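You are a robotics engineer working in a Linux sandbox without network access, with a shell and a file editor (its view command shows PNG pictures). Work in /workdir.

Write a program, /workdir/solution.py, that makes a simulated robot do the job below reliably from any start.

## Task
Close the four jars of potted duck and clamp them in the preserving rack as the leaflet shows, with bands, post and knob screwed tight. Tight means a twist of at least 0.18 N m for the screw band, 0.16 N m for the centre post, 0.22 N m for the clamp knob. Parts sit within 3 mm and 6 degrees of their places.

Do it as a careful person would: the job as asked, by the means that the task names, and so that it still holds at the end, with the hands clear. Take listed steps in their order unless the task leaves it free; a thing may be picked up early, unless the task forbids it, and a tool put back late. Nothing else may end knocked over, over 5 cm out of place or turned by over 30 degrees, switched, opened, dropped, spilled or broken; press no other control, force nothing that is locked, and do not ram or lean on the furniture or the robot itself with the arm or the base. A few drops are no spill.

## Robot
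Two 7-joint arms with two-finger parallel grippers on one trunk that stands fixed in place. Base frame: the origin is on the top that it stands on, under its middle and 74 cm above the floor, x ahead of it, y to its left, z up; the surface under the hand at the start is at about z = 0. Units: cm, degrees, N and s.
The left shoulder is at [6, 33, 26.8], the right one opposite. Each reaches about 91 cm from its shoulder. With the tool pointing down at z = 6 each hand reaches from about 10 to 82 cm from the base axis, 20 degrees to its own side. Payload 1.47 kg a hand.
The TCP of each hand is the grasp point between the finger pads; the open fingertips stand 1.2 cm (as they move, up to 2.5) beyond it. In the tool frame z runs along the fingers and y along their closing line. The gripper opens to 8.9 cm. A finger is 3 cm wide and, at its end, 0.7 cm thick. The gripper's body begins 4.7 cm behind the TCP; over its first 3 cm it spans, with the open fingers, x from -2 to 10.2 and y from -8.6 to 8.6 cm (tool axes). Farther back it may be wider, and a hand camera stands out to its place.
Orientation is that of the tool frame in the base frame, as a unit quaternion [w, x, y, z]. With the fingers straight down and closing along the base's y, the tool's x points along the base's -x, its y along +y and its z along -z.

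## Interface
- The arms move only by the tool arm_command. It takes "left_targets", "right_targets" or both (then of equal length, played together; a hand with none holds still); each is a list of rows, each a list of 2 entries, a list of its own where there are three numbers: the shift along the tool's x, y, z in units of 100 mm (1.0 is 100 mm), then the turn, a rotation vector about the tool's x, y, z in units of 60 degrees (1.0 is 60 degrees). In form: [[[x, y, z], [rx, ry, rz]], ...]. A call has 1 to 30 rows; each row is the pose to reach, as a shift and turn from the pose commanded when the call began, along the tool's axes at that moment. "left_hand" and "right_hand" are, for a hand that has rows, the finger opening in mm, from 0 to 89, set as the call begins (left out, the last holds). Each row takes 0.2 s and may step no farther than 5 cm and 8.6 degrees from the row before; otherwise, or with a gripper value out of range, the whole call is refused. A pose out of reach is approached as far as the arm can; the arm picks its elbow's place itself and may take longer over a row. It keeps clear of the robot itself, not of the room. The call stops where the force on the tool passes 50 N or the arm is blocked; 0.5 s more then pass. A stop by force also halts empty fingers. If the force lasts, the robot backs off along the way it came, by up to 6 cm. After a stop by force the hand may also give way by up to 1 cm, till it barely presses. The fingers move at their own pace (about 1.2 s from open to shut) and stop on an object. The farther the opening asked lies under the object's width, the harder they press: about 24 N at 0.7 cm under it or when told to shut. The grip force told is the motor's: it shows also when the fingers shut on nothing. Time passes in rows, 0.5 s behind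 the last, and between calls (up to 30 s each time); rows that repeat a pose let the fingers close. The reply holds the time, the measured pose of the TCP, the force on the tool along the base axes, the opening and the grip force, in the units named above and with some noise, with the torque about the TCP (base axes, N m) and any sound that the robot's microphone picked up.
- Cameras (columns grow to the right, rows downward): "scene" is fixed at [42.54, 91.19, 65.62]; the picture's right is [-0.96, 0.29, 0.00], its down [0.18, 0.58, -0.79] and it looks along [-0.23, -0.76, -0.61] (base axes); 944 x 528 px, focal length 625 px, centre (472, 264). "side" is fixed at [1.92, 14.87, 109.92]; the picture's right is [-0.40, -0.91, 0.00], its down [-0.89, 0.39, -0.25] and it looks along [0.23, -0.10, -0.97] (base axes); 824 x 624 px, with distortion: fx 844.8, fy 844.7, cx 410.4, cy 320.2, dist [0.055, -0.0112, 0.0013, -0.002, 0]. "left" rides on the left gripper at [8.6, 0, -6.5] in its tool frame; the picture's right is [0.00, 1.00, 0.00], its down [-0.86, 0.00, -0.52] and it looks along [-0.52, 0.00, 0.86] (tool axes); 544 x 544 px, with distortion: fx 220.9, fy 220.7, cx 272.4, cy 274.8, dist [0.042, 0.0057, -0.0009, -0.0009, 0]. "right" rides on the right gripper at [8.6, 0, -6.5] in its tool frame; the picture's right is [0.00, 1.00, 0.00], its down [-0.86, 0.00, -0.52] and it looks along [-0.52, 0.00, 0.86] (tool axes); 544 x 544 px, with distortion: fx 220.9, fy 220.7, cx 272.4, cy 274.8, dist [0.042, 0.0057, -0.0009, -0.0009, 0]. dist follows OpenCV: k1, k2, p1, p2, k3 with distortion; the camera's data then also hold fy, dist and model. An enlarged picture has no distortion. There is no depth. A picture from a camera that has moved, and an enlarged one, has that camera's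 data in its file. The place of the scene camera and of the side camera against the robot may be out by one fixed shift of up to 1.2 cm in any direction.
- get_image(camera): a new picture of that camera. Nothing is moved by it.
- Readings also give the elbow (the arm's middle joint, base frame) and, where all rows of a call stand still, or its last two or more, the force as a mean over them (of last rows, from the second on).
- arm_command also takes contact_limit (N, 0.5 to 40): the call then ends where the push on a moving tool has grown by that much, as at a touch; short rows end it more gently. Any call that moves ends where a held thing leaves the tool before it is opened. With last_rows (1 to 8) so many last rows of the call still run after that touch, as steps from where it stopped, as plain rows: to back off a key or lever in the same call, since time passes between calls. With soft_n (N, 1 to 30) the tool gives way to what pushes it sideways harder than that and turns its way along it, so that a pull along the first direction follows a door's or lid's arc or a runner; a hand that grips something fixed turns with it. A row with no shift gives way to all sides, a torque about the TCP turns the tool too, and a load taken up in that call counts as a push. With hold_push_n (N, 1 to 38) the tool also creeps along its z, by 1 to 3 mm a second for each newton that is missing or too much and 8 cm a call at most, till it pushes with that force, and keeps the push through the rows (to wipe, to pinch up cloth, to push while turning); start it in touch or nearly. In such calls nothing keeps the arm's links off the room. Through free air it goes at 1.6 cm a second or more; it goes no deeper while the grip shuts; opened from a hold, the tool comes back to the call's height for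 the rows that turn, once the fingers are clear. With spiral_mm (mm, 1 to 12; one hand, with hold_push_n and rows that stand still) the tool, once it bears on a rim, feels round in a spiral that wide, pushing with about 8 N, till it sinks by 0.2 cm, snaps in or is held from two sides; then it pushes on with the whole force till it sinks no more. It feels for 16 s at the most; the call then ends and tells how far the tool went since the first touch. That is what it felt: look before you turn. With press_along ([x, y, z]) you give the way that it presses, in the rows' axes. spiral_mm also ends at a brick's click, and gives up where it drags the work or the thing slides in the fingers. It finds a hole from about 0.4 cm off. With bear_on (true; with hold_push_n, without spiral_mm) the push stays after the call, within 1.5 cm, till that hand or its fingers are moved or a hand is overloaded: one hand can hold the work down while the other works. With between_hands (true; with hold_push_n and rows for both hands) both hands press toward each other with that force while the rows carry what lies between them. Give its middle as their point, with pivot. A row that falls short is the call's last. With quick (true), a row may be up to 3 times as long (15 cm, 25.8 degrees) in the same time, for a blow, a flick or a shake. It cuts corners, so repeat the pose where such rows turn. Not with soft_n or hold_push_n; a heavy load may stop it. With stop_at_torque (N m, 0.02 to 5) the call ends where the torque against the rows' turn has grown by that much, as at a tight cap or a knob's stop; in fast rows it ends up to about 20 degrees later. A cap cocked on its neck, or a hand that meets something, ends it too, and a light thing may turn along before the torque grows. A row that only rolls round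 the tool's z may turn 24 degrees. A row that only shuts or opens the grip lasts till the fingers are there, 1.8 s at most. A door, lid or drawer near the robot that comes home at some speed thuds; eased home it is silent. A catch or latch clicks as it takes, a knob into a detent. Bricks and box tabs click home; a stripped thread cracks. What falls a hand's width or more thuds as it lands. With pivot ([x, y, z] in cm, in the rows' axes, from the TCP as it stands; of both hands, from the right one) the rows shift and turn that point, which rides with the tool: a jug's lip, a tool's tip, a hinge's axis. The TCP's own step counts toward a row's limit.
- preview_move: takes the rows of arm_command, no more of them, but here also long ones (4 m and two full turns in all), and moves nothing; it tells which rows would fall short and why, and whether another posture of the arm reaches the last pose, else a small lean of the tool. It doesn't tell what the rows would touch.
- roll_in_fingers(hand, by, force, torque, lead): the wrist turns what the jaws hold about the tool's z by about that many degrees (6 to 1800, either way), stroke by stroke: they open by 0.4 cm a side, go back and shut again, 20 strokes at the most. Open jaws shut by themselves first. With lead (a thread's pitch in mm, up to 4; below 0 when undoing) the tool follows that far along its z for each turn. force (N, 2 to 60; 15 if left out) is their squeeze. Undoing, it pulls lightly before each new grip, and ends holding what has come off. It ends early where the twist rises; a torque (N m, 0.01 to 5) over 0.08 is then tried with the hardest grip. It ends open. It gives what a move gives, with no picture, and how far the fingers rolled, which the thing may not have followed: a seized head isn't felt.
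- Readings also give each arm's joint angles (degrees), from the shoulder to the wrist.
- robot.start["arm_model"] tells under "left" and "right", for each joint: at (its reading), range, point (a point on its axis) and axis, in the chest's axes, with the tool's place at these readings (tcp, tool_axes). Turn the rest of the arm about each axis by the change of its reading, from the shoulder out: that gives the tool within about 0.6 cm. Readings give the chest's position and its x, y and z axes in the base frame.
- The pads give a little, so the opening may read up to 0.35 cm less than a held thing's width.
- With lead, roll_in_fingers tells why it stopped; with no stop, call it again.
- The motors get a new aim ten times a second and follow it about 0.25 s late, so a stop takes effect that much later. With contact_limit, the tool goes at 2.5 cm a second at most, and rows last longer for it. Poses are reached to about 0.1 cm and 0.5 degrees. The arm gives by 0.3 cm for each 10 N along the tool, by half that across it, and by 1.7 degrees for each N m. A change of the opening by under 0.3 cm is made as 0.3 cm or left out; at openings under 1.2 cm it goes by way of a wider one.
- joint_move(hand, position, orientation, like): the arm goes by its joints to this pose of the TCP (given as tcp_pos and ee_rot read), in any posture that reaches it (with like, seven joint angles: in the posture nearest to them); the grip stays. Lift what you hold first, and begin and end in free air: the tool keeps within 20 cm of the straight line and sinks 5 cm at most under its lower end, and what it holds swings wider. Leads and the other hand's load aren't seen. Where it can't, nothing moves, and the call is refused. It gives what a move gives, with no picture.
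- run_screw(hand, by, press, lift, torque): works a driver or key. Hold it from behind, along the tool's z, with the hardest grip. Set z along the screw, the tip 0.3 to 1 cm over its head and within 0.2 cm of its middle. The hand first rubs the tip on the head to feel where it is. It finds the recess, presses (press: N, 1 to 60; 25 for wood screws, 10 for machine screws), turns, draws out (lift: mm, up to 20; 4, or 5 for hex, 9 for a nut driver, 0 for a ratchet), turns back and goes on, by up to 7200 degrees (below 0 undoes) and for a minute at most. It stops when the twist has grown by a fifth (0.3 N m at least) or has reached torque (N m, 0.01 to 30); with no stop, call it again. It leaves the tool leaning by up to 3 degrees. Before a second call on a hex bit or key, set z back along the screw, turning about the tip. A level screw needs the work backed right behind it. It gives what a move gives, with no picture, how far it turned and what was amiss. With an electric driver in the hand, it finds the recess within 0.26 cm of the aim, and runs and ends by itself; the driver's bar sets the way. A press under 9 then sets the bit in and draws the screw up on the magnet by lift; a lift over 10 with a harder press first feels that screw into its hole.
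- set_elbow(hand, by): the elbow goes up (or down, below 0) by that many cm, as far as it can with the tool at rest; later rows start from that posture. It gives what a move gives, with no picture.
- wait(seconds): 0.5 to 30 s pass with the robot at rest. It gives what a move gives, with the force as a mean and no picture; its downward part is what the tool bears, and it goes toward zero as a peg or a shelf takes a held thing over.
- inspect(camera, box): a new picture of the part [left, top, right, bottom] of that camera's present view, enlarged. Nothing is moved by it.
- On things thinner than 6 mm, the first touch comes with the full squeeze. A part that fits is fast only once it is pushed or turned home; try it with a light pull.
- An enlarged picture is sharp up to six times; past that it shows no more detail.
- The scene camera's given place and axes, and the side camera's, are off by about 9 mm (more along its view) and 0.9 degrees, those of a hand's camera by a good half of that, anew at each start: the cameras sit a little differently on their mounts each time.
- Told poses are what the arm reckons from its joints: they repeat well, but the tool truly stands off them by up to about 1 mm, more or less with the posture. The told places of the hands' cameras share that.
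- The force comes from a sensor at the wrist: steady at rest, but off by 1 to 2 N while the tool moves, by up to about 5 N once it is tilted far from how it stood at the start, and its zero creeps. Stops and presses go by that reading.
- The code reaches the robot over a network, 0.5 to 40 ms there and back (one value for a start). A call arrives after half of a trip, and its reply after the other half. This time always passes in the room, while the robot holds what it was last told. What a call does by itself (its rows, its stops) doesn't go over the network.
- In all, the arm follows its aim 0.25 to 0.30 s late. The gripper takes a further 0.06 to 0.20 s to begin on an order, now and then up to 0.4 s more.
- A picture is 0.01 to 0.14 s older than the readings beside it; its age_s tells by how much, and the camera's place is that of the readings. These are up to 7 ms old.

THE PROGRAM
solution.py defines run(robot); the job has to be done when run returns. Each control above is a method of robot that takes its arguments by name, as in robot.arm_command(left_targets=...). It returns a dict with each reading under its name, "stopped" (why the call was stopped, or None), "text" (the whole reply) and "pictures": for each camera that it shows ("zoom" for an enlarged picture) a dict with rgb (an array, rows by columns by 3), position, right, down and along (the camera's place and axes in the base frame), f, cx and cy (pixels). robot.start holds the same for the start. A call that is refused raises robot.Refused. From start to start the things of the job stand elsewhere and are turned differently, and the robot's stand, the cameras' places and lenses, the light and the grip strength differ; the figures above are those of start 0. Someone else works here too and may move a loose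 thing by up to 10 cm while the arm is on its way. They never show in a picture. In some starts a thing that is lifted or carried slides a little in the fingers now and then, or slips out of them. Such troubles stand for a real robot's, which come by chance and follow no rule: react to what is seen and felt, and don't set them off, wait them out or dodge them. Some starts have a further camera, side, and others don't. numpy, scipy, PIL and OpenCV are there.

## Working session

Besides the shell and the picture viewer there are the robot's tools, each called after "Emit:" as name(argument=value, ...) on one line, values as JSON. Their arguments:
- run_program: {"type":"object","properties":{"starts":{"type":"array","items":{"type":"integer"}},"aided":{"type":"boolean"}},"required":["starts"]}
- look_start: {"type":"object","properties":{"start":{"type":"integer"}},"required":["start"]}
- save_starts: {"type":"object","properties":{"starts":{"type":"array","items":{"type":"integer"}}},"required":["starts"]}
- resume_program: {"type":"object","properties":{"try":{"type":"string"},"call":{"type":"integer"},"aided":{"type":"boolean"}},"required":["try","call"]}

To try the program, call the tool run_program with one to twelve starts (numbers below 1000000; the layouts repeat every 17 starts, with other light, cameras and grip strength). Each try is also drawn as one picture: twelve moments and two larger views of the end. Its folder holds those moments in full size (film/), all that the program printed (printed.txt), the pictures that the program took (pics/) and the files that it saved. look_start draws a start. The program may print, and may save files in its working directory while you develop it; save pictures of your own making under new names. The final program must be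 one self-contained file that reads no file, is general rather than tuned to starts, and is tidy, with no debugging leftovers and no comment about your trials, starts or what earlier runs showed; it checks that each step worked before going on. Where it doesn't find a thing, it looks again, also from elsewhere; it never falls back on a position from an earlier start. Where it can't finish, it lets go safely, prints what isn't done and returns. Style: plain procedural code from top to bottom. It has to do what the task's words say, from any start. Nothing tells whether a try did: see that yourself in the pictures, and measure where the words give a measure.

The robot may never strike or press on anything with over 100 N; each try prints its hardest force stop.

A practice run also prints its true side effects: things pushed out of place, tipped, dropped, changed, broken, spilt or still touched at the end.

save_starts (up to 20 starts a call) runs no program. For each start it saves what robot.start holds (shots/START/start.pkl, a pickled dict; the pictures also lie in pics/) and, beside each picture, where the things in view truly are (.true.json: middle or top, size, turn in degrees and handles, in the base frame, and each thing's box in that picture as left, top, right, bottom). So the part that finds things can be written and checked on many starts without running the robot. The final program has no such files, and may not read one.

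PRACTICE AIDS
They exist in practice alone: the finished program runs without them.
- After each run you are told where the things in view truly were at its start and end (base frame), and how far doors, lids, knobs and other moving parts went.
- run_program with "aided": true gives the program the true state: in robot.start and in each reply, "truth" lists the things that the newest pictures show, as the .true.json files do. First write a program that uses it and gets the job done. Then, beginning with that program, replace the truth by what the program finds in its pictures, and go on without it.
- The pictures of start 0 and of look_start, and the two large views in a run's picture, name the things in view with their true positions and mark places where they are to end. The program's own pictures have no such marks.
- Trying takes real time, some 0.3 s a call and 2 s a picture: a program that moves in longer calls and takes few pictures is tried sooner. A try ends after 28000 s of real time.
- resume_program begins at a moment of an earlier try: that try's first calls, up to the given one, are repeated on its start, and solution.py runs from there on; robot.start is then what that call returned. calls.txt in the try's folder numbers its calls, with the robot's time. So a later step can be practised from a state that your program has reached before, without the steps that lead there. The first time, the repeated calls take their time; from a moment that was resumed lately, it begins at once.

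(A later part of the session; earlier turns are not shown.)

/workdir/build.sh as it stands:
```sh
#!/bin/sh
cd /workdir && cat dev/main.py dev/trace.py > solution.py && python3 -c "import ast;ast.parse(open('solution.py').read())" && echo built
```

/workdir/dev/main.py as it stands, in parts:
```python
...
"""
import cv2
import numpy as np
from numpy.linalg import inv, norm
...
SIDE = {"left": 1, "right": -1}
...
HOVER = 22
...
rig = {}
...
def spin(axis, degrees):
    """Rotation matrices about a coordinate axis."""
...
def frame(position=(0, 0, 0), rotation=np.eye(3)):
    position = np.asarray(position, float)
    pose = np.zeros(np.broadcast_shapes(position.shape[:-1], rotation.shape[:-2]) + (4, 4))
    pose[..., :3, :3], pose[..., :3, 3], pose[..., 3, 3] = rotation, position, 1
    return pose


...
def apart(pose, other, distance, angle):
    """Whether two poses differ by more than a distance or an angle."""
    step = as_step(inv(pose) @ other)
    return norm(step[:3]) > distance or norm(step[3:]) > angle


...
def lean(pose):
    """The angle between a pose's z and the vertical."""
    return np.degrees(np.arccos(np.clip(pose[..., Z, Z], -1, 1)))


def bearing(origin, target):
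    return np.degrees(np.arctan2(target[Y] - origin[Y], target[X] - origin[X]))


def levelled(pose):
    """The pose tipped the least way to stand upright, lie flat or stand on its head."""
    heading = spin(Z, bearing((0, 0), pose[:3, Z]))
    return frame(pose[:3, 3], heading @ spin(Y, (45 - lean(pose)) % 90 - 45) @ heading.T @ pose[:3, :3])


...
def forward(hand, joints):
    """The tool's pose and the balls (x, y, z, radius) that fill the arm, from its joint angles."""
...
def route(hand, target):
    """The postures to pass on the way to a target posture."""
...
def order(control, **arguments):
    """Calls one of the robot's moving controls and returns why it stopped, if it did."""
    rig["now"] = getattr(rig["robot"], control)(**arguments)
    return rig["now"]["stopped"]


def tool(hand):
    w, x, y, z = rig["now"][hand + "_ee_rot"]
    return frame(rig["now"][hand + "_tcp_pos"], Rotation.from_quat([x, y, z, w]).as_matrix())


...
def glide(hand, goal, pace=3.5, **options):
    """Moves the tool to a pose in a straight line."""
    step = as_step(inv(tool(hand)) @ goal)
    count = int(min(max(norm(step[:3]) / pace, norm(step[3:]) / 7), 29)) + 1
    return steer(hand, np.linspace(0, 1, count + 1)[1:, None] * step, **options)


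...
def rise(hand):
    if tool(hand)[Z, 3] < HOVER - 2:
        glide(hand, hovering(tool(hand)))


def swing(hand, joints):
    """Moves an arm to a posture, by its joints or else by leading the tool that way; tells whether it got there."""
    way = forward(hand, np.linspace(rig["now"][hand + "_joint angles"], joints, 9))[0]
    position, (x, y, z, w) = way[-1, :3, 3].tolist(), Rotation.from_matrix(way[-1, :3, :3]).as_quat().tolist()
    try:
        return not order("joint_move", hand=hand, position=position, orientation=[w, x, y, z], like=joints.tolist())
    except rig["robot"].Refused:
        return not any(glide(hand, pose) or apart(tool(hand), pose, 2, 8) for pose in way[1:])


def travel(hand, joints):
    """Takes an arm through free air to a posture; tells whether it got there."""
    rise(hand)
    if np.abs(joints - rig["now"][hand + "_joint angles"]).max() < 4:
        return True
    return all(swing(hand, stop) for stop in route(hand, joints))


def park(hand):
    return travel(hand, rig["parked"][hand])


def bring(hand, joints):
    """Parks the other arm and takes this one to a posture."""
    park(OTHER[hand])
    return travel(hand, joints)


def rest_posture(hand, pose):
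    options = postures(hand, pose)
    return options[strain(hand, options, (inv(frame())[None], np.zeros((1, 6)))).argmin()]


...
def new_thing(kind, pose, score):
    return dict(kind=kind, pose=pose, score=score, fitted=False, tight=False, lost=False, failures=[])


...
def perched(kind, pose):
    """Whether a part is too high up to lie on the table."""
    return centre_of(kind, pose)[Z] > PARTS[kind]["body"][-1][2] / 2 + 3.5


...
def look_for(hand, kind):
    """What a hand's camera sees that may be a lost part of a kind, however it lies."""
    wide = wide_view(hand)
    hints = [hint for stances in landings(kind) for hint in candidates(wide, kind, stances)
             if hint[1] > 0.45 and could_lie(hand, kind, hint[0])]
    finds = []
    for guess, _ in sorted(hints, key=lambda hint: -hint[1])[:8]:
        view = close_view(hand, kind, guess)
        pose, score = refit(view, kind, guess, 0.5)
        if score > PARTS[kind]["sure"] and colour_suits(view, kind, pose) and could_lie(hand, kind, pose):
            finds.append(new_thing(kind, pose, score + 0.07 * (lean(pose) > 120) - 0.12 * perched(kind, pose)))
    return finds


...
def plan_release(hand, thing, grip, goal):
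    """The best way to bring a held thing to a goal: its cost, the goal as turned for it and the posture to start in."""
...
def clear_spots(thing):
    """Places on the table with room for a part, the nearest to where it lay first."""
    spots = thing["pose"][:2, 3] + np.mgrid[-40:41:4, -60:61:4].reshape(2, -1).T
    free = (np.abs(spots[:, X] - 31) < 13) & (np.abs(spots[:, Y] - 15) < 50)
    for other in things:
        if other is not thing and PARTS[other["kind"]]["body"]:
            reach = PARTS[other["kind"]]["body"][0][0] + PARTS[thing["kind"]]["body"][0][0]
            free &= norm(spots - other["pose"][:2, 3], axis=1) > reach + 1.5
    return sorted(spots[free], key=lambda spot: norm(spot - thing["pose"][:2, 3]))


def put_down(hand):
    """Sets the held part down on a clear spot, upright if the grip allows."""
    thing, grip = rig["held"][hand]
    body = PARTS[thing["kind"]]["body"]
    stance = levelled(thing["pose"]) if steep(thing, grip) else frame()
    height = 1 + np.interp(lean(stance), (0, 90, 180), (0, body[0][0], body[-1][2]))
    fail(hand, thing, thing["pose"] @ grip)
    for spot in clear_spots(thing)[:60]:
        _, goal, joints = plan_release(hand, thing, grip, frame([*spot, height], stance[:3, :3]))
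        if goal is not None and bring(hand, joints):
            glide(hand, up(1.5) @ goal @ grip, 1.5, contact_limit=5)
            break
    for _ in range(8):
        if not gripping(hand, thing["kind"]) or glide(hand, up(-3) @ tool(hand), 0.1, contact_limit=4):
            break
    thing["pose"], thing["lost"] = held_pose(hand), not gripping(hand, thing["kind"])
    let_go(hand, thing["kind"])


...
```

```bash
cd /workdir; sed -n '285,318p' runs/027_start1/printed.txt | cut -c1-300; echo ...; sed -n '530,566p' runs/027_start1/printed.txt | cut -c1-260
```

```text
[ 323] >> pick_up left knob [-1.91 29.68  2.01] lean 89.6 pitch 20
[ 340] joint r  [28.01, -74.02, 35.99] q [-79, -2, 17, 98, 1, 84, 0] gap 8.89 F [0.2, 0.1, 0.0] Tz 0.01   
[ 344] joint l  [10.41, 50.54, 31.99] q [2, -61, -6, 154, -42, 120, -139] gap 5.0 F [0.2, 0.4, -0.4] Tz 0.06   
[ 349] joint l  [-7.27, 27.13, 22.02] q [67, 37, 93, 134, -8, 118, -148] gap 5.0 F [-0.6, 0.4, 0.4] Tz -0.09   
[ 350] arm_c l {'left_hand': 54.0} [-7.27, 27.13, 22.02] q [67, 37, 93, 134, -8, 118, -148] gap 5.4 F [-0.7, 0.5, 0.5] Tz -0.11   
[ 350]   fit#179 knob [-1.66 29.65  1.84] lean 89.6 score 0.75 delta [ 0.17  0.14 -0.21  0.   -0.   -0.  ] TRUE off [ 0.   -0.09 -0.05] tilt 90 yaw 115.0
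[ 356] arm_c l {'contact_limit': 6} [-7.07, 27.12, 10.96] q [91, 32, 63, 138, -14, 100, -157] gap 5.4 F [0.4, 0.6, 0.6] Tz -0.06   left hand out of reach, approached as far as the arm can: row 12 (row 12: the arm would meet the robot's body; short by 0.6 cm and 0.0 degrees)
[ 356]   fit#180 knob [-1.65 29.6   1.83] lean 90.2 score 0.83 delta [0.01 0.04 0.02 0.86 0.55 0.  ] TRUE off [ 0.01 -0.06 -0.02] tilt 90 yaw 115.0
[ 356]   fit#181 knob [-1.66 29.6   1.83] lean 90.2 score 0.83 delta [0.02 0.04 0.02 0.86 0.2  0.  ] TRUE off [ 0.01 -0.06 -0.03] tilt 90 yaw 115.0
[ 360] arm_c l {'contact_limit': 6} [-7.05, 27.03, 3.42] q [113, 37, 38, 136, -15, 88, -161] gap 5.4 F [0.0, 0.0, 0.6] Tz 0.01   
[ 363] arm_c l {'contact_limit': 5} [-4.28, 28.4, 2.43] q [112, 37, 39, 141, -17, 84, -160] gap 5.4 F [0.2, 0.8, 0.5] Tz -0.08   
[ 365] arm_c l {'left_hand': 30.0} [-4.32, 28.33, 2.42] q [112, 36, 39, 141, -17, 84, -160] gap 3.67 F [-0.4, -2.4, 0.6] Tz -0.15   
[ 365] arm_c l  [-4.32, 28.33, 2.42] q [112, 36, 39, 141, -17, 84, -160] gap 3.67 F [-0.4, -2.4, 0.6] Tz -0.14   left hand out of reach, approached as far as the arm can: row 1 (row 1: the arm would meet the robot's body; short by 0.4 cm and 0.0 degrees)
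[ 366] arm_c l  [-4.32, 28.33, 2.42] q [112, 36, 39, 141, -17, 84, -160] gap 3.67 F [-0.4, -2.4, 0.7] Tz -0.13   left hand out of reach, approached as far as the arm can: row 1 (row 1: the arm would meet the robot's body; short by 3.3 cm and 0.0 degrees)
[ 366]   fit#182 knob [-1.73 29.61  1.88] lean 90.2 score 0.70 delta [-0.01 -0.09  0.05 -0.68 -0.01  0.  ] TRUE off [-0.02 -0.07 -0.08] tilt 90 yaw 115.0
[ 366] << pick_up True
[ 366] >> put_down left
[ 367] joint r  [27.99, -74.01, 35.99] q [-79, -2, 17, 98, 1, 84, 0] gap 8.89 F [0.1, 0.5, -0.2] Tz 0.0   
[ 368] arm_c l  [-4.32, 28.33, 2.42] q [112, 36, 39, 141, -17, 84, -160] gap 3.67 F [-0.5, -2.4, 0.7] Tz -0.14   left hand out of reach, approached as far as the arm can: row 1 (row 1: the arm would meet the robot's body; short by 3.3 cm and 0.0 degrees)
[ 368] REFUSED joint_move {'hand': 'left', 'position': [7.3, 28.8, 15.2], 'orientation': [-0.053728065393042944, 0.1790835966584471, 0.8337549470397013, 0.5195142430038088], 'like': [-13.8, 68.1, 98.9, 157.8, -26.5, 116.7, -56.5]} it found no way there; nothing moved
[ 369] arm_c l  [-4.32, 28.33, 2.42] q [112, 36, 39, 141, -17, 84, -160] gap 3.67 F [-0.5, -2.4, 0.7] Tz -0.15   left hand out of reach, approached as far as the arm can: row 1 (row 1: the arm would meet the robot's body; short by 1.4 cm and 7.0 degrees)
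[ 370] joint r  [27.99, -74.01, 35.99] q [-79, -2, 17, 98, 1, 84, 0] gap 8.89 F [0.2, 0.4, -0.3] Tz 0.01   
[ 371] arm_c l  [-4.32, 28.33, 2.42] q [112, 36, 39, 141, -17, 84, -160] gap 3.67 F [-0.5, -2.4, 0.6] Tz -0.15   left hand out of reach, approached as far as the arm can: row 1 (row 1: the arm would meet the robot's body; short by 3.3 cm and 0.0 degrees)
[ 371] REFUSED joint_move {'hand': 'left', 'position': [15.3, 26.8, 15.2], 'orientation': [0.2899530642264153, -0.12314565978982604, 0.9028820732061588, 0.29251722838764393], 'like': [99.6, -43.0, -3.9, 171.0, -24.3, 96.6, -59.5]} it found no way there; nothing moved
[ 371] arm_c l  [-4.32, 28.33, 2.42] q [112, 36, 39, 141, -17, 84, -160] gap 3.67 F [-0.5, -2.4, 0.7] Tz -0.14   left hand out of reach, approached as far as the arm can: row 1 (row 1: the arm would meet the robot's body; short by 1.4 cm and 5.0 degrees)
[ 372] joint r  [27.99, -74.01, 35.99] q [-79, -2, 17, 98, 1, 84, 0] gap 8.89 F [0.3, 0.6, -0.2] Tz 0.0   
[ 373] arm_c l  [-4.32, 28.33, 2.42] q [112, 36, 39, 141, -17, 84, -160] gap 3.67 F [-0.5, -2.4, 0.7] Tz -0.14   left hand out of reach, approached as far as the arm can: row 1 (row 1: the arm would meet the robot's body; short by 3.3 cm and 0.0 degrees)
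[ 373] REFUSED joint_move {'hand': 'left', 'position': [7.2, 30.7, 15.2], 'orientation': [-0.10199990058070699, 0.24995324433982638, 0.8199342281927049, 0.5048041772445573], 'like': [-19.5, 69.1, 101.9, 161.8, -26.2, 116.9, -67.0]} it found no way there; nothing moved
[ 374] arm_c l  [-4.32, 28.33, 2.42] q [112, 36, 39, 141, -17, 84, -160] gap 3.67 F [-0.4, -2.4, 0.8] Tz -0.14   left hand out of reach, approached as far as the arm can: row 1 (row 1: the arm would meet the robot's body; short by 1.6 cm and 6.0 degrees)
[ 375] joint r  [27.99, -74.01, 35.99] q [-79, -2, 17, 98, 1, 84, 0] gap 8.89 F [0.1, 0.3, -0.2] Tz 0.0   
[ 376] arm_c l  [-4.32, 28.33, 2.42] q [112, 36, 39, 141, -17, 84, -160] gap 3.67 F [-0.4, -2.4, 0.8] Tz -0.15   left hand out of reach, approached as far as the arm can: row 1 (row 1: the arm would meet the robot's body; short by 3.3 cm and 0.0 degrees)
[ 376] REFUSED joint_move {'hand': 'left', 'position': [7.2, 24.7, 15.2], 'orientation': [0.12992392197572467, 0.015122329856378736, 0.8994751403597444, 0.41693592015198067], 'like': [83.5, -24.8, 17.4, 159.9, -2.5, 94.9, -85.0]} it found no way there; nothing moved
[ 376] arm_c l  [-4.32, 28.33, 2.42] q [112, 36, 39, 141, -17, 84, -160] gap 3.67 F [-0.5, -2.4, 0.7] Tz -0.15   left hand out of reach, approached as far as the arm can: row 1 (row 1: the arm would meet the robot's body; short by 1.2 cm and 6.0 degrees)
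[ 378] joint r  [27.99, -74.01, 35.99] q [-79, -2, 17, 98, 1, 84, 0] gap 8.89 F [0.2, 0.4, -0.3] Tz 0.0   
...
[ 518] REFUSED joint_move {'hand': 'left', 'position': [30.0, -5.1, 38.0], 'orientation': [0.10896283178739603, -0.4396096208054482, 0.8679306447790398, 0.20387956846531222], 'like': [92.3, 20.9, -37.5, 68.8, -3.5, 116.1, -73.0]} it found no way there; nothing
[ 518] arm_c l  [-1.99, 11.84, 12.27] q [174, 21, -51, 130, -3, 94, -174] gap 3.67 F [-0.4, 0.6, -0.1] Tz -0.1   left hand out of reach, approached as far as the arm can: row 1 (row 1: the arm would meet the robot's body; short by 1.7 cm and 6.0 degrees)
[ 519] joint r  [27.99, -74.01, 35.99] q [-79, -2, 17, 98, 1, 84, 0] gap 8.89 F [0.3, 0.2, -0.4] Tz 0.0   
[ 520] arm_c l  [-1.99, 11.84, 12.27] q [174, 21, -51, 130, -3, 94, -174] gap 3.67 F [-0.4, 0.7, -0.1] Tz -0.1   left hand out of reach, approached as far as the arm can: row 1 (row 1: the arm would meet the robot's body; short by 3.2 cm and 0.0 degrees)
[ 520] REFUSED joint_move {'hand': 'left', 'position': [30.0, -5.0, 38.0], 'orientation': [0.15115349979132123, -0.6036815028323371, 0.7749841557125594, 0.11009460038266027], 'like': [101.2, 11.9, -41.4, 80.2, -8.0, 105.7, -46.0]} it found no way there; nothin
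[ 521] arm_c l  [-1.99, 11.84, 12.27] q [174, 21, -51, 130, -3, 94, -174] gap 3.67 F [-0.4, 0.5, -0.1] Tz -0.08   left hand out of reach, approached as far as the arm can: row 1 (row 1: the arm would meet the robot's body; short by 1.6 cm and 7.0 degrees)
[ 522] joint r  [27.99, -74.01, 35.99] q [-79, -2, 17, 98, 1, 84, 0] gap 8.89 F [0.3, 0.2, -0.3] Tz 0.0   
[ 523] arm_c l  [-1.99, 11.84, 12.27] q [174, 21, -51, 130, -3, 94, -174] gap 3.67 F [-0.4, 0.6, -0.1] Tz -0.09   left hand out of reach, approached as far as the arm can: row 1 (row 1: the arm would meet the robot's body; short by 3.2 cm and 0.0 degrees)
[ 523] REFUSED joint_move {'hand': 'left', 'position': [30.0, -5.5, 38.0], 'orientation': [0.1550054558174114, -0.09045402727272475, 0.9353125217805432, 0.30492927740297815], 'like': [101.3, 25.2, -41.0, 69.4, -16.0, 116.3, -113.5]} it found no way there; noth
[ 523] arm_c l  [-1.99, 11.84, 12.27] q [174, 21, -51, 130, -3, 94, -174] gap 3.67 F [-0.3, 0.7, 0.0] Tz -0.1   left hand out of reach, approached as far as the arm can: row 1 (row 1: the arm would meet the robot's body; short by 2.7 cm and 6.0 degrees)
[ 530] arm_c l {'contact_limit': 4} [-1.98, 11.86, 9.26] q [163, 23, -40, 130, -3, 89, -172] gap 3.67 F [0.0, 0.9, 0.6] Tz -0.09   
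[ 536] arm_c l {'contact_limit': 4} [-2.02, 11.85, 6.28] q [148, 24, -24, 130, -6, 85, -167] gap 3.67 F [0.1, 0.9, 0.8] Tz -0.08   
[ 543] arm_c l {'contact_limit': 4} [-1.98, 11.87, 3.36] q [140, 28, -16, 130, -7, 82, -165] gap 3.67 F [0.4, 1.4, 1.6] Tz -0.09   
[ 544] arm_c l {'contact_limit': 4} [-2.0, 11.84, 3.37] q [140, 28, -16, 130, -7, 82, -165] gap 3.67 F [-0.3, 0.5, 1.6] Tz -0.07  STOP stopped in row 3 (left hand): the force on the tool changed by as much as was asked; the commanded pose now lies on the row's
[ 545] arm_c l {'left_hand': 50.0} [-1.95, 11.87, 3.41] q [140, 28, -16, 130, -7, 82, -165] gap 4.97 F [1.1, 1.4, 3.1] Tz -0.12   
[ 547] arm_c l  [-4.04, 10.01, 4.96] q [139, 28, -15, 124, -6, 86, -165] gap 5.0 F [-0.2, 1.0, 0.7] Tz -0.11   
[ 547] << put_down 
[ 547] TRUTH after drop and put down [('knob', [-0.9, 12.5, 1.9], 145.0, 90)]
[ 547] >> pick_up left band [33.54 -4.02  0.54] lean 0.3 pitch 0
[ 548] joint r  [27.99, -74.01, 35.99] q [-79, -2, 17, 98, 1, 84, 0] gap 8.89 F [0.2, 0.1, -0.3] Tz 0.0   
[ 550] arm_c l  [-4.05, 10.01, 12.11] q [152, 20, -28, 124, -6, 96, -168] gap 5.0 F [-0.1, 0.8, 0.7] Tz -0.1   left hand out of reach, approached as far as the arm can: row 3 (row 3: the arm would meet the robot's body; short by 3.1 cm and 0.0 degrees)
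[ 551] joint l  [10.98, 18.49, 24.4] q [146, 27, -20, 145, -30, 124, -160] gap 5.0 F [-2.2, 0.7, 1.0] Tz -0.23  DIFF 80 STOP stopped (left hand): the arm was blocked (arm near the robot's body); the commanded pose is now the measured one stops so far: 1 | stop
[ 551] << pick_up False
[ 551] TRUTH pick_up [('rack', [35.6, 20.1, 1.0], -85.0, 0), ('jar', [30.6, 62.7, 4.1], 48.0, 14), ('lid', [17.2, -4.4, 0.7], -97.0, 0), ('jar', [23.4, 53.3, 4.5], -132.0, 0), ('lid', [31.6, -17.4, 1.6], -113.0, 0), ('jar', [22.2, 39.2, 4.5], -40.0, 0), ('lid'
[ 551] >> pick_up left knob [-0.2  13.87  2.23] lean 77.5 pitch 72
[ 557] joint r  [27.98, -74.0, 35.99] q [-79, -2, 17, 98, 1, 84, 0] gap 8.89 F [0.1, 0.1, -0.4] Tz 0.0   stops so far: 1
[ 559] joint l  [-3.82, 14.1, 22.05] q [142, -40, 8, 156, -26, 86, -143] gap 5.0 F [0.5, 0.9, 0.7] Tz -0.1   stops so far: 1
[ 560] arm_c l {'left_hand': 54.0} [-3.84, 14.09, 22.02] q [142, -40, 8, 156, -26, 86, -143] gap 5.4 F [0.5, 0.8, 0.4] Tz -0.09   stops so far: 1
[ 560]   fit#183 knob [-0.4  13.58  2.04] lean 77.5 score 0.49 delta [ 0.25 -0.08  0.29 -0.   -0.   -0.  ] TRUE off [ 0.13 -0.27 -0.36] tilt 90 yaw 145.0
[ 567] arm_c l {'contact_limit': 6} [-3.91, 13.8, 6.28] q [136, -14, 11, 166, -36, 55, -124] gap 5.4 F [0.4, 1.1, 0.7] Tz -0.11   stops so far: 1
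[ 567]   fit#184 knob [-0.3  13.5   1.93] lean 89.6 score 0.75 delta [ 0.15  0.08 -0.02  2.03 12.3  -0.  ] TRUE off [-0.   -0.14 -0.04] tilt 90 yaw 145.0
[ 567]   fit#185 knob [-0.29 13.46  1.89] lean 89.8 score 0.76 delta [ 0.61 -0.09  0.07 -2.97  1.1   0.  ] TRUE off [-0.01 -0.1   0.  ] tilt 90 yaw 145.0
[ 567] << pick_up False
[ 567] TRUTH pick_up [('rack', [35.6, 20.1, 1.0], -85.0, 0), ('jar', [30.6, 62.7, 4.1], 48.0, 14), ('lid', [17.2, -4.4, 0.7], -97.0, 0), ('jar', [23.4, 53.3, 4.5], -132.0, 0), ('lid', [31.6, -17.4, 1.6], -113.0, 0), ('jar', [22.2, 39.2, 4.5], -40.0, 0), ('lid'
[ 567] >> pick_up right band [33.54 -4.02  0.54] lean 0.3 pitch 0
[ 570] arm_c l  [-3.91, 13.79, 21.97] q [142, -39, 8, 155, -26, 86, -143] gap 5.4 F [0.3, 1.4, 0.7] Tz -0.13   stops so far: 1
[ 573] joint l  [20.0, 43.92, 31.95] q [31, -77, -16, 148, -33, 112, -102] gap 5.4 F [0.8, 0.5, 0.1] Tz 0.02   stops so far: 1
```

```bash
cd /workdir; for f in runs/02[0-6]_*/printed.txt runs/027_start6/printed.txt; do n=$(grep -c REFUSED $f); [ $n -gt 0 ] && echo $f $n; done; echo; for f in runs/02[34]_*/printed.txt; do grep -B2 -A4 REFUSED $f | sed -E "s/'orientation': \[[^]]*\], //" | cut -c1-200; done | head -80
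```

```text
runs/020_start12/printed.txt 2
runs/020_start13/printed.txt 4
runs/020_start15/printed.txt 3
runs/020_start4/printed.txt 3
runs/020_start5/printed.txt 1
runs/020_start6/printed.txt 4
runs/020_start7/printed.txt 1
runs/020_start9/printed.txt 14
runs/022_start3/printed.txt 1
runs/023_start102/printed.txt 1
runs/025_start0/printed.txt 3
runs/025_start3/printed.txt 10
runs/025_start5/printed.txt 3
runs/025_start8/printed.txt 75
runs/026_start11/printed.txt 2
runs/026_start14/printed.txt 2
runs/026_start2/printed.txt 1
runs/026_start7/printed.txt 1
runs/027_start6/printed.txt 2

[ 739] << pick_up True
[ 739] >> set_on right
[ 739] REFUSED joint_move {'hand': 'right', 'position': [27.2, -2.4, 25.0], 'like': [66.7, 2.8, -8.2, 108.8, -4.7, 95.1, -14.0]} it found no way there; nothing moved
[ 741] arm_c r  [8.59, -18.23, 22.86] q [109, -46, -3, 154, -16, 99, -26] gap 4.45 F [-0.4, 0.1, -0.3] Tz 0.02   
[ 743] joint r  [36.0, -2.18, 30.01] q [68, 11, -18, 91, -7, 102, -22] gap 4.45 F [-0.7, 0.5, -0.2] Tz 0.06   
[ 745] joint r  [37.82, 13.89, 21.93] q [47, 43, 0, 57, 18, 104, 38] gap 4.45 F [-0.5, 1.2, 0.0] Tz 0.1   
[ 745]   fit#201 lid [36.8  13.77 19.13] lean 0.2 score 0.75 delta [-0.1  -0.1   0.07  0.02  0.24  0.  ] 
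```

```bash
cd /workdir; for f in runs/026_*/printed.txt runs/027_start6/printed.txt; do echo == $f; grep -B2 -A10 REFUSED $f | sed -E "s/'orientation': \[[^]]*\], //; s/ gap .* Tz [-0-9.]+//" | cut -c1-190; done | head -120
```

```text
== runs/026_start11/printed.txt
[1407] >> pass_over right
[1410] joint l  [27.97, 74.03, 36.01] q [-48, -2, -14, 98, 0, 85, 0]   
[1410] REFUSED joint_move {'hand': 'right', 'position': [38.0, -0.3, 27.4], 'like': [21.0, -14.8, 0.6, 148.0, 93.9, 63.5, -131.0]} it found no way there; nothing moved
[1411] arm_c r  [33.27, -1.31, 20.97] q [44, -6, 1, 127, 10, 63, 105]   
[1412] arm_c r  [31.89, -0.94, 20.58] q [44, -7, -2, 130, 21, 63, 72]   
[1414] arm_c r  [30.71, -0.31, 20.92] q [50, -9, -11, 133, 32, 62, 40]   
[1415] arm_c r  [30.7, 0.53, 21.67] q [51, -10, -15, 136, 43, 61, 6]   
[1416] arm_c r  [31.39, 1.0, 22.96] q [52, -12, -19, 139, 55, 60, -28]   
[1418] arm_c r  [32.88, 1.29, 24.3] q [52, -14, -22, 142, 66, 58, -61]   
[1419] arm_c r  [35.24, 0.94, 25.82] q [55, -15, -28, 145, 78, 56, -96]   
[1421] arm_c r  [37.93, -0.25, 27.48] q [54, -17, -30, 148, 90, 55, -131]   
[1421]   fit#354 band [37.98  0.22 27.21] lean 90.0 score 0.71 delta [ 0.11  0.01  0.17 -0.04  0.29 -0.  ] 
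[1424] joint l  [37.98, 11.49, 27.02] q [47, -12, -52, 152, 81, 85, -54]   
--
[1445]   fit#359 band [32.64  8.02 26.91] lean 89.1 score 0.71 delta [-0.   -0.01 -0.1  -0.77  0.07 -0.  ] 
[1447] joint r  [27.98, -73.96, 36.01] q [-79, -2, 17, 98, 1, 85, 0]   
[1447] REFUSED joint_move {'hand': 'left', 'position': [29.6, 15.3, 22.0], 'like': [37.5, -35.7, -0.0, 150.0, -0.9, 64.9, 152.0]} it found no way there; nothing moved
[1448] arm_c l  [29.47, 9.56, 25.64] q [40, -27, -39, 161, 68, 75, -26]   
[1450] arm_c l  [26.76, 9.31, 23.83] q [38, -28, -32, 160, 59, 74, -2]   
[1451] arm_c l  [25.2, 10.0, 22.3] q [35, -28, -24, 157, 50, 74, 23]   
[1452] arm_c l  [24.4, 11.1, 20.9] q [33, -30, -16, 156, 41, 73, 48]   
[1454] arm_c l  [24.7, 12.49, 19.89] q [28, -31, -7, 154, 33, 72, 72]   
[1455] arm_c l  [25.82, 13.74, 19.86] q [24, -32, 2, 152, 26, 70, 94]   
[1456] arm_c l  [27.55, 14.83, 20.45] q [18, -35, 12, 151, 19, 69, 116]   
[1457] arm_c l  [29.61, 15.32, 21.96] q [14, -38, 21, 150, 13, 66, 140]   
[1457]   fit#360 band [29.54 15.4  19.28] lean 0.1 score 0.71 delta [-0.04 -0.02 -0.01 -0.1  -0.02  0.  ] 
[1457]   fit#361 lid [29.54 15.32  7.23] lean 0.0 score 0.84 delta [ 0.04 -0.01  0.    0.    0.    0.  ] 
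== runs/026_start14/printed.txt
[1168] << pick_up True
[1168] >> pass_over left
[1168] REFUSED joint_move {'hand': 'left', 'position': [38.0, 1.2, 27.1], 'like': [23.1, -6.1, -8.4, 150.0, 101.5, 80.5, -145.0]} it found no way there; nothing moved
[1170] arm_c l  [15.89, -10.38, 20.03] q [76, 1, -5, 120, 13, 65, 78]   
[1172] arm_c l  [16.84, -7.94, 18.84] q [72, 0, -8, 125, 26, 66, 46]   
[1173] arm_c l  [17.9, -6.36, 19.06] q [68, -2, -12, 129, 38, 69, 14]   
[1174] arm_c l  [19.63, -5.81, 19.77] q [64, -2, -16, 133, 50, 71, -17]   
[1176] arm_c l  [22.61, -5.42, 21.27] q [60, -4, -20, 138, 63, 72, -49]   
[1177] arm_c l  [26.81, -4.55, 23.14] q [56, -4, -24, 142, 75, 75, -81]   
[1179] arm_c l  [32.06, -2.58, 25.14] q [52, -6, -28, 146, 88, 76, -113]   
[1180] arm_c l  [38.05, 1.11, 27.0] q [48, -7, -32, 150, 100, 78, -145]   
[1180]   fit#292 lid [38.   -0.06 26.95] lean 90.3 score 0.78 delta [ 0.01  0.01  0.02 -0.02 -0.02  0.  ] TRUE off [0.01 0.01 0.05] tilt 91 yaw 0.0
[1184] joint r  [38.0, -11.83, 27.0] q [-1, -7, -6, 152, 84, 93, 126]   
--
[1197] >> set_on right
[1201] joint l  [27.92, 74.07, 36.01] q [-44, -2, -17, 98, -1, 85, 1]   
[1201] REFUSED joint_move {'hand': 'right', 'position': [40.6, 19.5, 22.0], 'like': [57.2, 32.5, -0.8, 73.5, 0.4, 73.9, -120.5]} it found no way there; nothing moved
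[1203] arm_c r  [36.04, 0.6, 26.24] q [11, -2, 6, 141, 87, 83, 94]   
[1205] arm_c r  [34.55, 3.25, 24.95] q [14, 3, 9, 132, 75, 81, 63]   
[1207] arm_c r  [33.89, 5.08, 23.26] q [17, 8, 12, 122, 61, 79, 34]   
[1209] arm_c r  [34.18, 6.84, 21.84] q [20, 13, 15, 113, 48, 77, 4]   
[1210] arm_c r  [35.39, 9.01, 20.56] q [23, 19, 19, 103, 33, 75, -26]   
[1212] arm_c r  [37.04, 11.65, 20.13] q [26, 24, 23, 94, 16, 74, -53]   
[1214] arm_c r  [39.1, 15.12, 20.5] q [30, 30, 27, 84, 0, 74, -82]   
[1216] arm_c r  [40.5, 19.54, 21.93] q [36, 36, 30, 73, -18, 75, -111]   
[1216]   fit#297 lid [40.5  19.56 19.17] lean 0.4 score 0.77 delta [ 0.03 -0.04  0.05  0.05 -0.19 -0.  ] TRUE off [ 0.01 -0.06  0.08] tilt 0 yaw -1.0
[1216]   fit#298 jar [40.41 19.51  0.68] lean 0.0 score 0.84 delta [ 0.04 -0.13  0.02  0.   -0.   -0.  ] TRUE off [ 0.09 -0.01  0.02] tilt 0 yaw 109.0
== runs/026_start2/printed.txt
[1473] >> set_on right
[1477] joint l  [27.93, 74.01, 36.0] q [-39, -2, -22, 98, -1, 84, 1]   
[1477] REFUSED joint_move {'hand': 'right', 'position': [29.8, 11.6, 22.0], 'like': [62.1, 6.7, 0.0, 110.3, -0.4, 62.3, 119.5]} it found no way there; nothing moved
[1479] arm_c r  [33.77, 0.48, 25.07] q [13, -5, 5, 145, 87, 81, -99]   
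[1480] arm_c r  [30.37, 1.97, 23.1] q [16, -3, 9, 140, 74, 79, -67]   
[1482] arm_c r  [28.02, 2.61, 21.09] q [18, -2, 12, 136, 62, 75, -36]   
[1483] arm_c r  [27.06, 3.2, 19.73] q [21, 1, 16, 130, 49, 73, -5]   
[1484] arm_c r  [27.04, 3.8, 18.87] q [25, 2, 19, 126, 37, 70, 26]   
[1486] arm_c r  [27.85, 5.37, 18.88] q [29, 4, 21, 120, 23, 67, 58]   
[1487] arm_c r  [28.94, 7.97, 19.9] q [34, 6, 23, 115, 10, 64, 90]   
[1488] arm_c r  [29.79, 11.56, 22.04] q [39, 7, 24, 111, -4, 62, 122]   
[1488]   fit#401 band [29.75 11.66 19.55] lean 0.7 score 0.75 delta [ 0.11  0.02  0.07 -0.56 -0.09  0.  ] TRUE off [ 0.06 -0.05  0.  ] tilt 1 yaw -123.0
[1488]   fit#402 lid [29.77 11.64  7.2 ] lean 0.0 score 0.86 delta [ 0.05  0.01 -0.02  0.    0.   -0.  ] TRUE off [ 0.03 -0.04  0.05] tilt 0 yaw 151.0
== runs/026_start7/printed.txt
[1203] >> set_on left
[1207] joint r  [27.98, -74.0, 36.03] q [-68, -2, 7, 98, 0, 85, 0]  DIFF 15  
[1207] REFUSED joint_move {'hand': 'left', 'position': [35.9, 27.9, 22.0], 'like': [9.0, -33.0, 0.6, 148.1, 0.4, 65.0, 146.0]} it found no way there; nothing moved
[1209] arm_c l  [35.37, 3.56, 26.21] q [52, -12, -40, 150, 84, 76, -96]   
[1210] arm_c l  [33.08, 5.12, 25.02] q [49, -16, -36, 150, 72, 72, -61]   
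[1212] arm_c l  [31.62, 7.51, 23.48] q [44, -19, -32, 150, 60, 71, -26]   
[1213] arm_c l  [31.11, 10.6, 22.03] q [39, -22, -27, 150, 47, 69, 10]   
[1215] arm_c l  [31.38, 14.38, 20.84] q [30, -25, -19, 149, 35, 68, 44]   
[1216] arm_c l  [32.49, 18.55, 20.33] q [21, -27, -11, 149, 24, 68, 77]   
[1218] arm_c l  [34.03, 23.25, 20.51] q [11, -30, -1, 148, 14, 67, 110]   
[1219] arm_c l  [35.91, 27.8, 22.04] q [1, -33, 8, 148, 5, 65, 142]   
[1219]   fit#321 band [35.93 27.75 19.34] lean 0.3 score 0.72 delta [ 0.02  0.01 -0.08 -0.15 -0.28  0.  ] TRUE off [-0.03  0.04  0.01] tilt 0 yaw 39.0
[1219]   fit#322 lid [35.91 27.76  7.22] lean 0.0 score 0.79 delta [ 0.08  0.06  0.   -0.    0.    0.  ] TRUE off [-0.01  0.04  0.03] tilt 0 yaw -104.0
== runs/027_start6/printed.txt
[ 821] << pick_up True
[ 823] joint r  [27.99, -74.01, 35.97] q [-78, -2, 15, 98, 0, 85, 0]   
[ 823] REFUSED joint_move {'hand': 'left', 'position': [37.2, -31.4, 25.0], 'like': [33.4, 46.6, 18.4, 80.5, 85.7, 71.4, 80.0]} it found no way there; nothing moved
[ 824] arm_c l  [31.42, -29.55, 19.97] q [61, 50, 5, 49, 9, 84, 30]   
[ 825] arm_c l  [30.06, -29.72, 19.16] q [56, 50, 8, 53, 20, 82, 36]   
[ 826] arm_c l  [29.15, -30.19, 19.18] q [53, 48, 8, 59, 32, 80, 44]   
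[ 828] arm_c l  [28.97, -30.82, 19.83] q [49, 48, 11, 63, 42, 78, 51]   
[ 829] arm_c l  [29.72, -31.32, 21.22] q [45, 48, 14, 67, 52, 76, 58]   
[ 830] arm_c l  [31.45, -31.72, 22.63] q [40, 48, 16, 72, 63, 74, 66]   
[ 831] arm_c l  [33.93, -31.78, 23.87] q [36, 47, 19, 77, 74, 72, 73]   
[ 832] arm_c l  [37.21, -31.39, 24.95] q [31, 47, 22, 80, 84, 70, 80]   
[ 832] REFUSED joint_move {'hand': 'left', 'position': [41.3, -33.4, 22.0], 'like': [22.0, 44.4, 46.6, 95.7, 170.9, 30.3, 156.5]} it found no way there; nothing moved
[ 834] arm_c l  [39.21, -33.07, 27.01] q [30, 47, 25, 82, 94, 65, 90]   
[ 835] arm_c l  [41.16, -34.12, 28.44] q [30, 46, 27, 84, 106, 60, 99]   
[ 836] arm_c l  [43.05, -34.54, 28.81] q [28, 46, 31, 86, 117, 55, 109]   
[ 837] arm_c l  [44.44, -34.61, 28.32] q [26, 46, 35, 88, 127, 49, 118]   
[ 838] arm_c l  [44.94, -34.48, 27.23] q [24, 46, 40, 90, 138, 44, 126]   
[ 840] arm_c l  [44.72, -34.2, 25.67] q [22, 47, 43, 92, 148, 40, 136]   
[ 841] arm_c l  [43.58, -33.75, 23.81] q [20, 47, 47, 94, 161, 34, 143]   
[ 842] arm_c l  [41.22, -33.42, 22.04] q [19, 47, 51, 96, 172, 30, 151]   
[ 849] arm_c l {'contact_limit': 6} [41.41, -33.44, 7.39] q [23, 64, 45, 93, 161, 41, 152]   
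[ 850] arm_c l {'left_hand': 63.0} [41.42, -33.44, 7.42] q [23, 64, 45, 93, 161, 41, 152]   
```

```bash
cd /workdir; cp dev/main.py dev/main_027.py; python - <<'EOF'
s=open('dev/main.py').read()
def rep(a,b):
    global s
    assert s.count(a)==1,(s.count(a),a)
    s=s.replace(a,b)
i=s.index('def swing(hand, joints):'); j=s.index('def park(hand):')
s=s[:i]+'''def swing(hand, joints):
    """Moves an arm by its joints to a posture; tells whether it got there."""
    pose = forward(hand, joints)[0]
    x, y, z, w = Rotation.from_matrix(pose[:3, :3]).as_quat().tolist()
    return not order("joint_move", hand=hand, position=pose[:3, 3].tolist(), orientation=[w, x, y, z],
                     like=joints.tolist())


def lead(hand, joints):
    """Leads the tool along the way that it would swing to a posture; tells whether it got there."""
    way = forward(hand, np.linspace(rig["now"][hand + "_joint angles"], joints, 9))[0]
    return not any(glide(hand, pose) or apart(tool(hand), pose, 2, 8) for pose in way[1:])


def travel(hand, joints):
    """Takes an arm through free air to a posture; tells whether it got there.

    Where a swing is refused, the tool first goes a little way out into the open.
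    """
    rise(hand)
    if np.abs(joints - rig["now"][hand + "_joint angles"]).max() < 4:
        return True
    for move in (swing, swing, lead):
        try:
            return all(move(hand, stop) for stop in route(hand, joints))
        except rig["robot"].Refused:
            outward = np.array([36, 16 * SIDE[hand], HOVER + 4]) - tool(hand)[:3, 3]
            glide(hand, frame(8 * outward / max(norm(outward), 8)) @ tool(hand), 2)
    return False


'''+s[j:]
rep('''import cv2
''','''from itertools import islice

import cv2
''')
rep('''    for spot in clear_spots(thing)[:60]:
        _, goal, joints = plan_release(hand, thing, grip, frame([*spot, height], stance[:3, :3]))
        if goal is not None and bring(hand, joints):
''','''    plans = (plan_release(hand, thing, grip, frame([*spot, height], stance[:3, :3])) for spot in clear_spots(thing))
    for _, goal, joints in islice((plan for plan in plans if plan[2]), 3):
        if bring(hand, joints):
''')
rep('''    return sorted(spots[free], key=lambda spot: norm(spot - thing["pose"][:2, 3]))
''','''    return sorted(spots[free], key=lambda spot: norm(spot - thing["pose"][:2, 3]))[:60]
''')
rep('''def levelled(pose):
    """The pose tipped the least way to stand upright, lie flat or stand on its head."""
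    heading = spin(Z, bearing((0, 0), pose[:3, Z]))
    return frame(pose[:3, 3], heading @ spin(Y, (45 - lean(pose)) % 90 - 45) @ heading.T @ pose[:3, :3])
''','''def askew(pose):
    """The least angle by which a pose has to be tipped to stand upright, lie flat or stand on its head."""
    return (45 - lean(pose)) % 90 - 45


def levelled(pose):
    heading = spin(Z, bearing((0, 0), pose[:3, Z]))
    return frame(pose[:3, 3], heading @ spin(Y, askew(pose)) @ heading.T @ pose[:3, :3])
''')
rep('''            finds.append(new_thing(kind, pose, score + 0.07 * (lean(pose) > 120) - 0.12 * perched(kind, pose)))
''','''            likelihood = 0.07 * (lean(pose) > 120) - 0.12 * perched(kind, pose) - 0.003 * abs(askew(pose))
            finds.append(new_thing(kind, pose, score + likelihood))
''')
open('dev/main.py','w').write(s)
EOF
awk 'length>120{print FILENAME": "FNR": "length}' dev/main.py; python -m pyflakes dev/main.py 2>&1 | head; grep -n "lead" dev/main.py
```

```text
dev/main.py: 57: 123
dev/main.py: 63: 125
dev/main.py: 71: 127
dev/main.py: 500: 123
dev/main.py: 656: 125
dev/main.py: 702: 123
dev/main.py: 704: 128
dev/main.py: 980: 121
dev/main.py: 1291: 121
python3.13: No module named pyflakes
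410:def lead(hand, joints):
424:    for move in (swing, swing, lead):
1237:            if order("roll_in_fingers", hand=hand, by=1800, force=15, torque=1.2 * part["tight"], lead=1):
```

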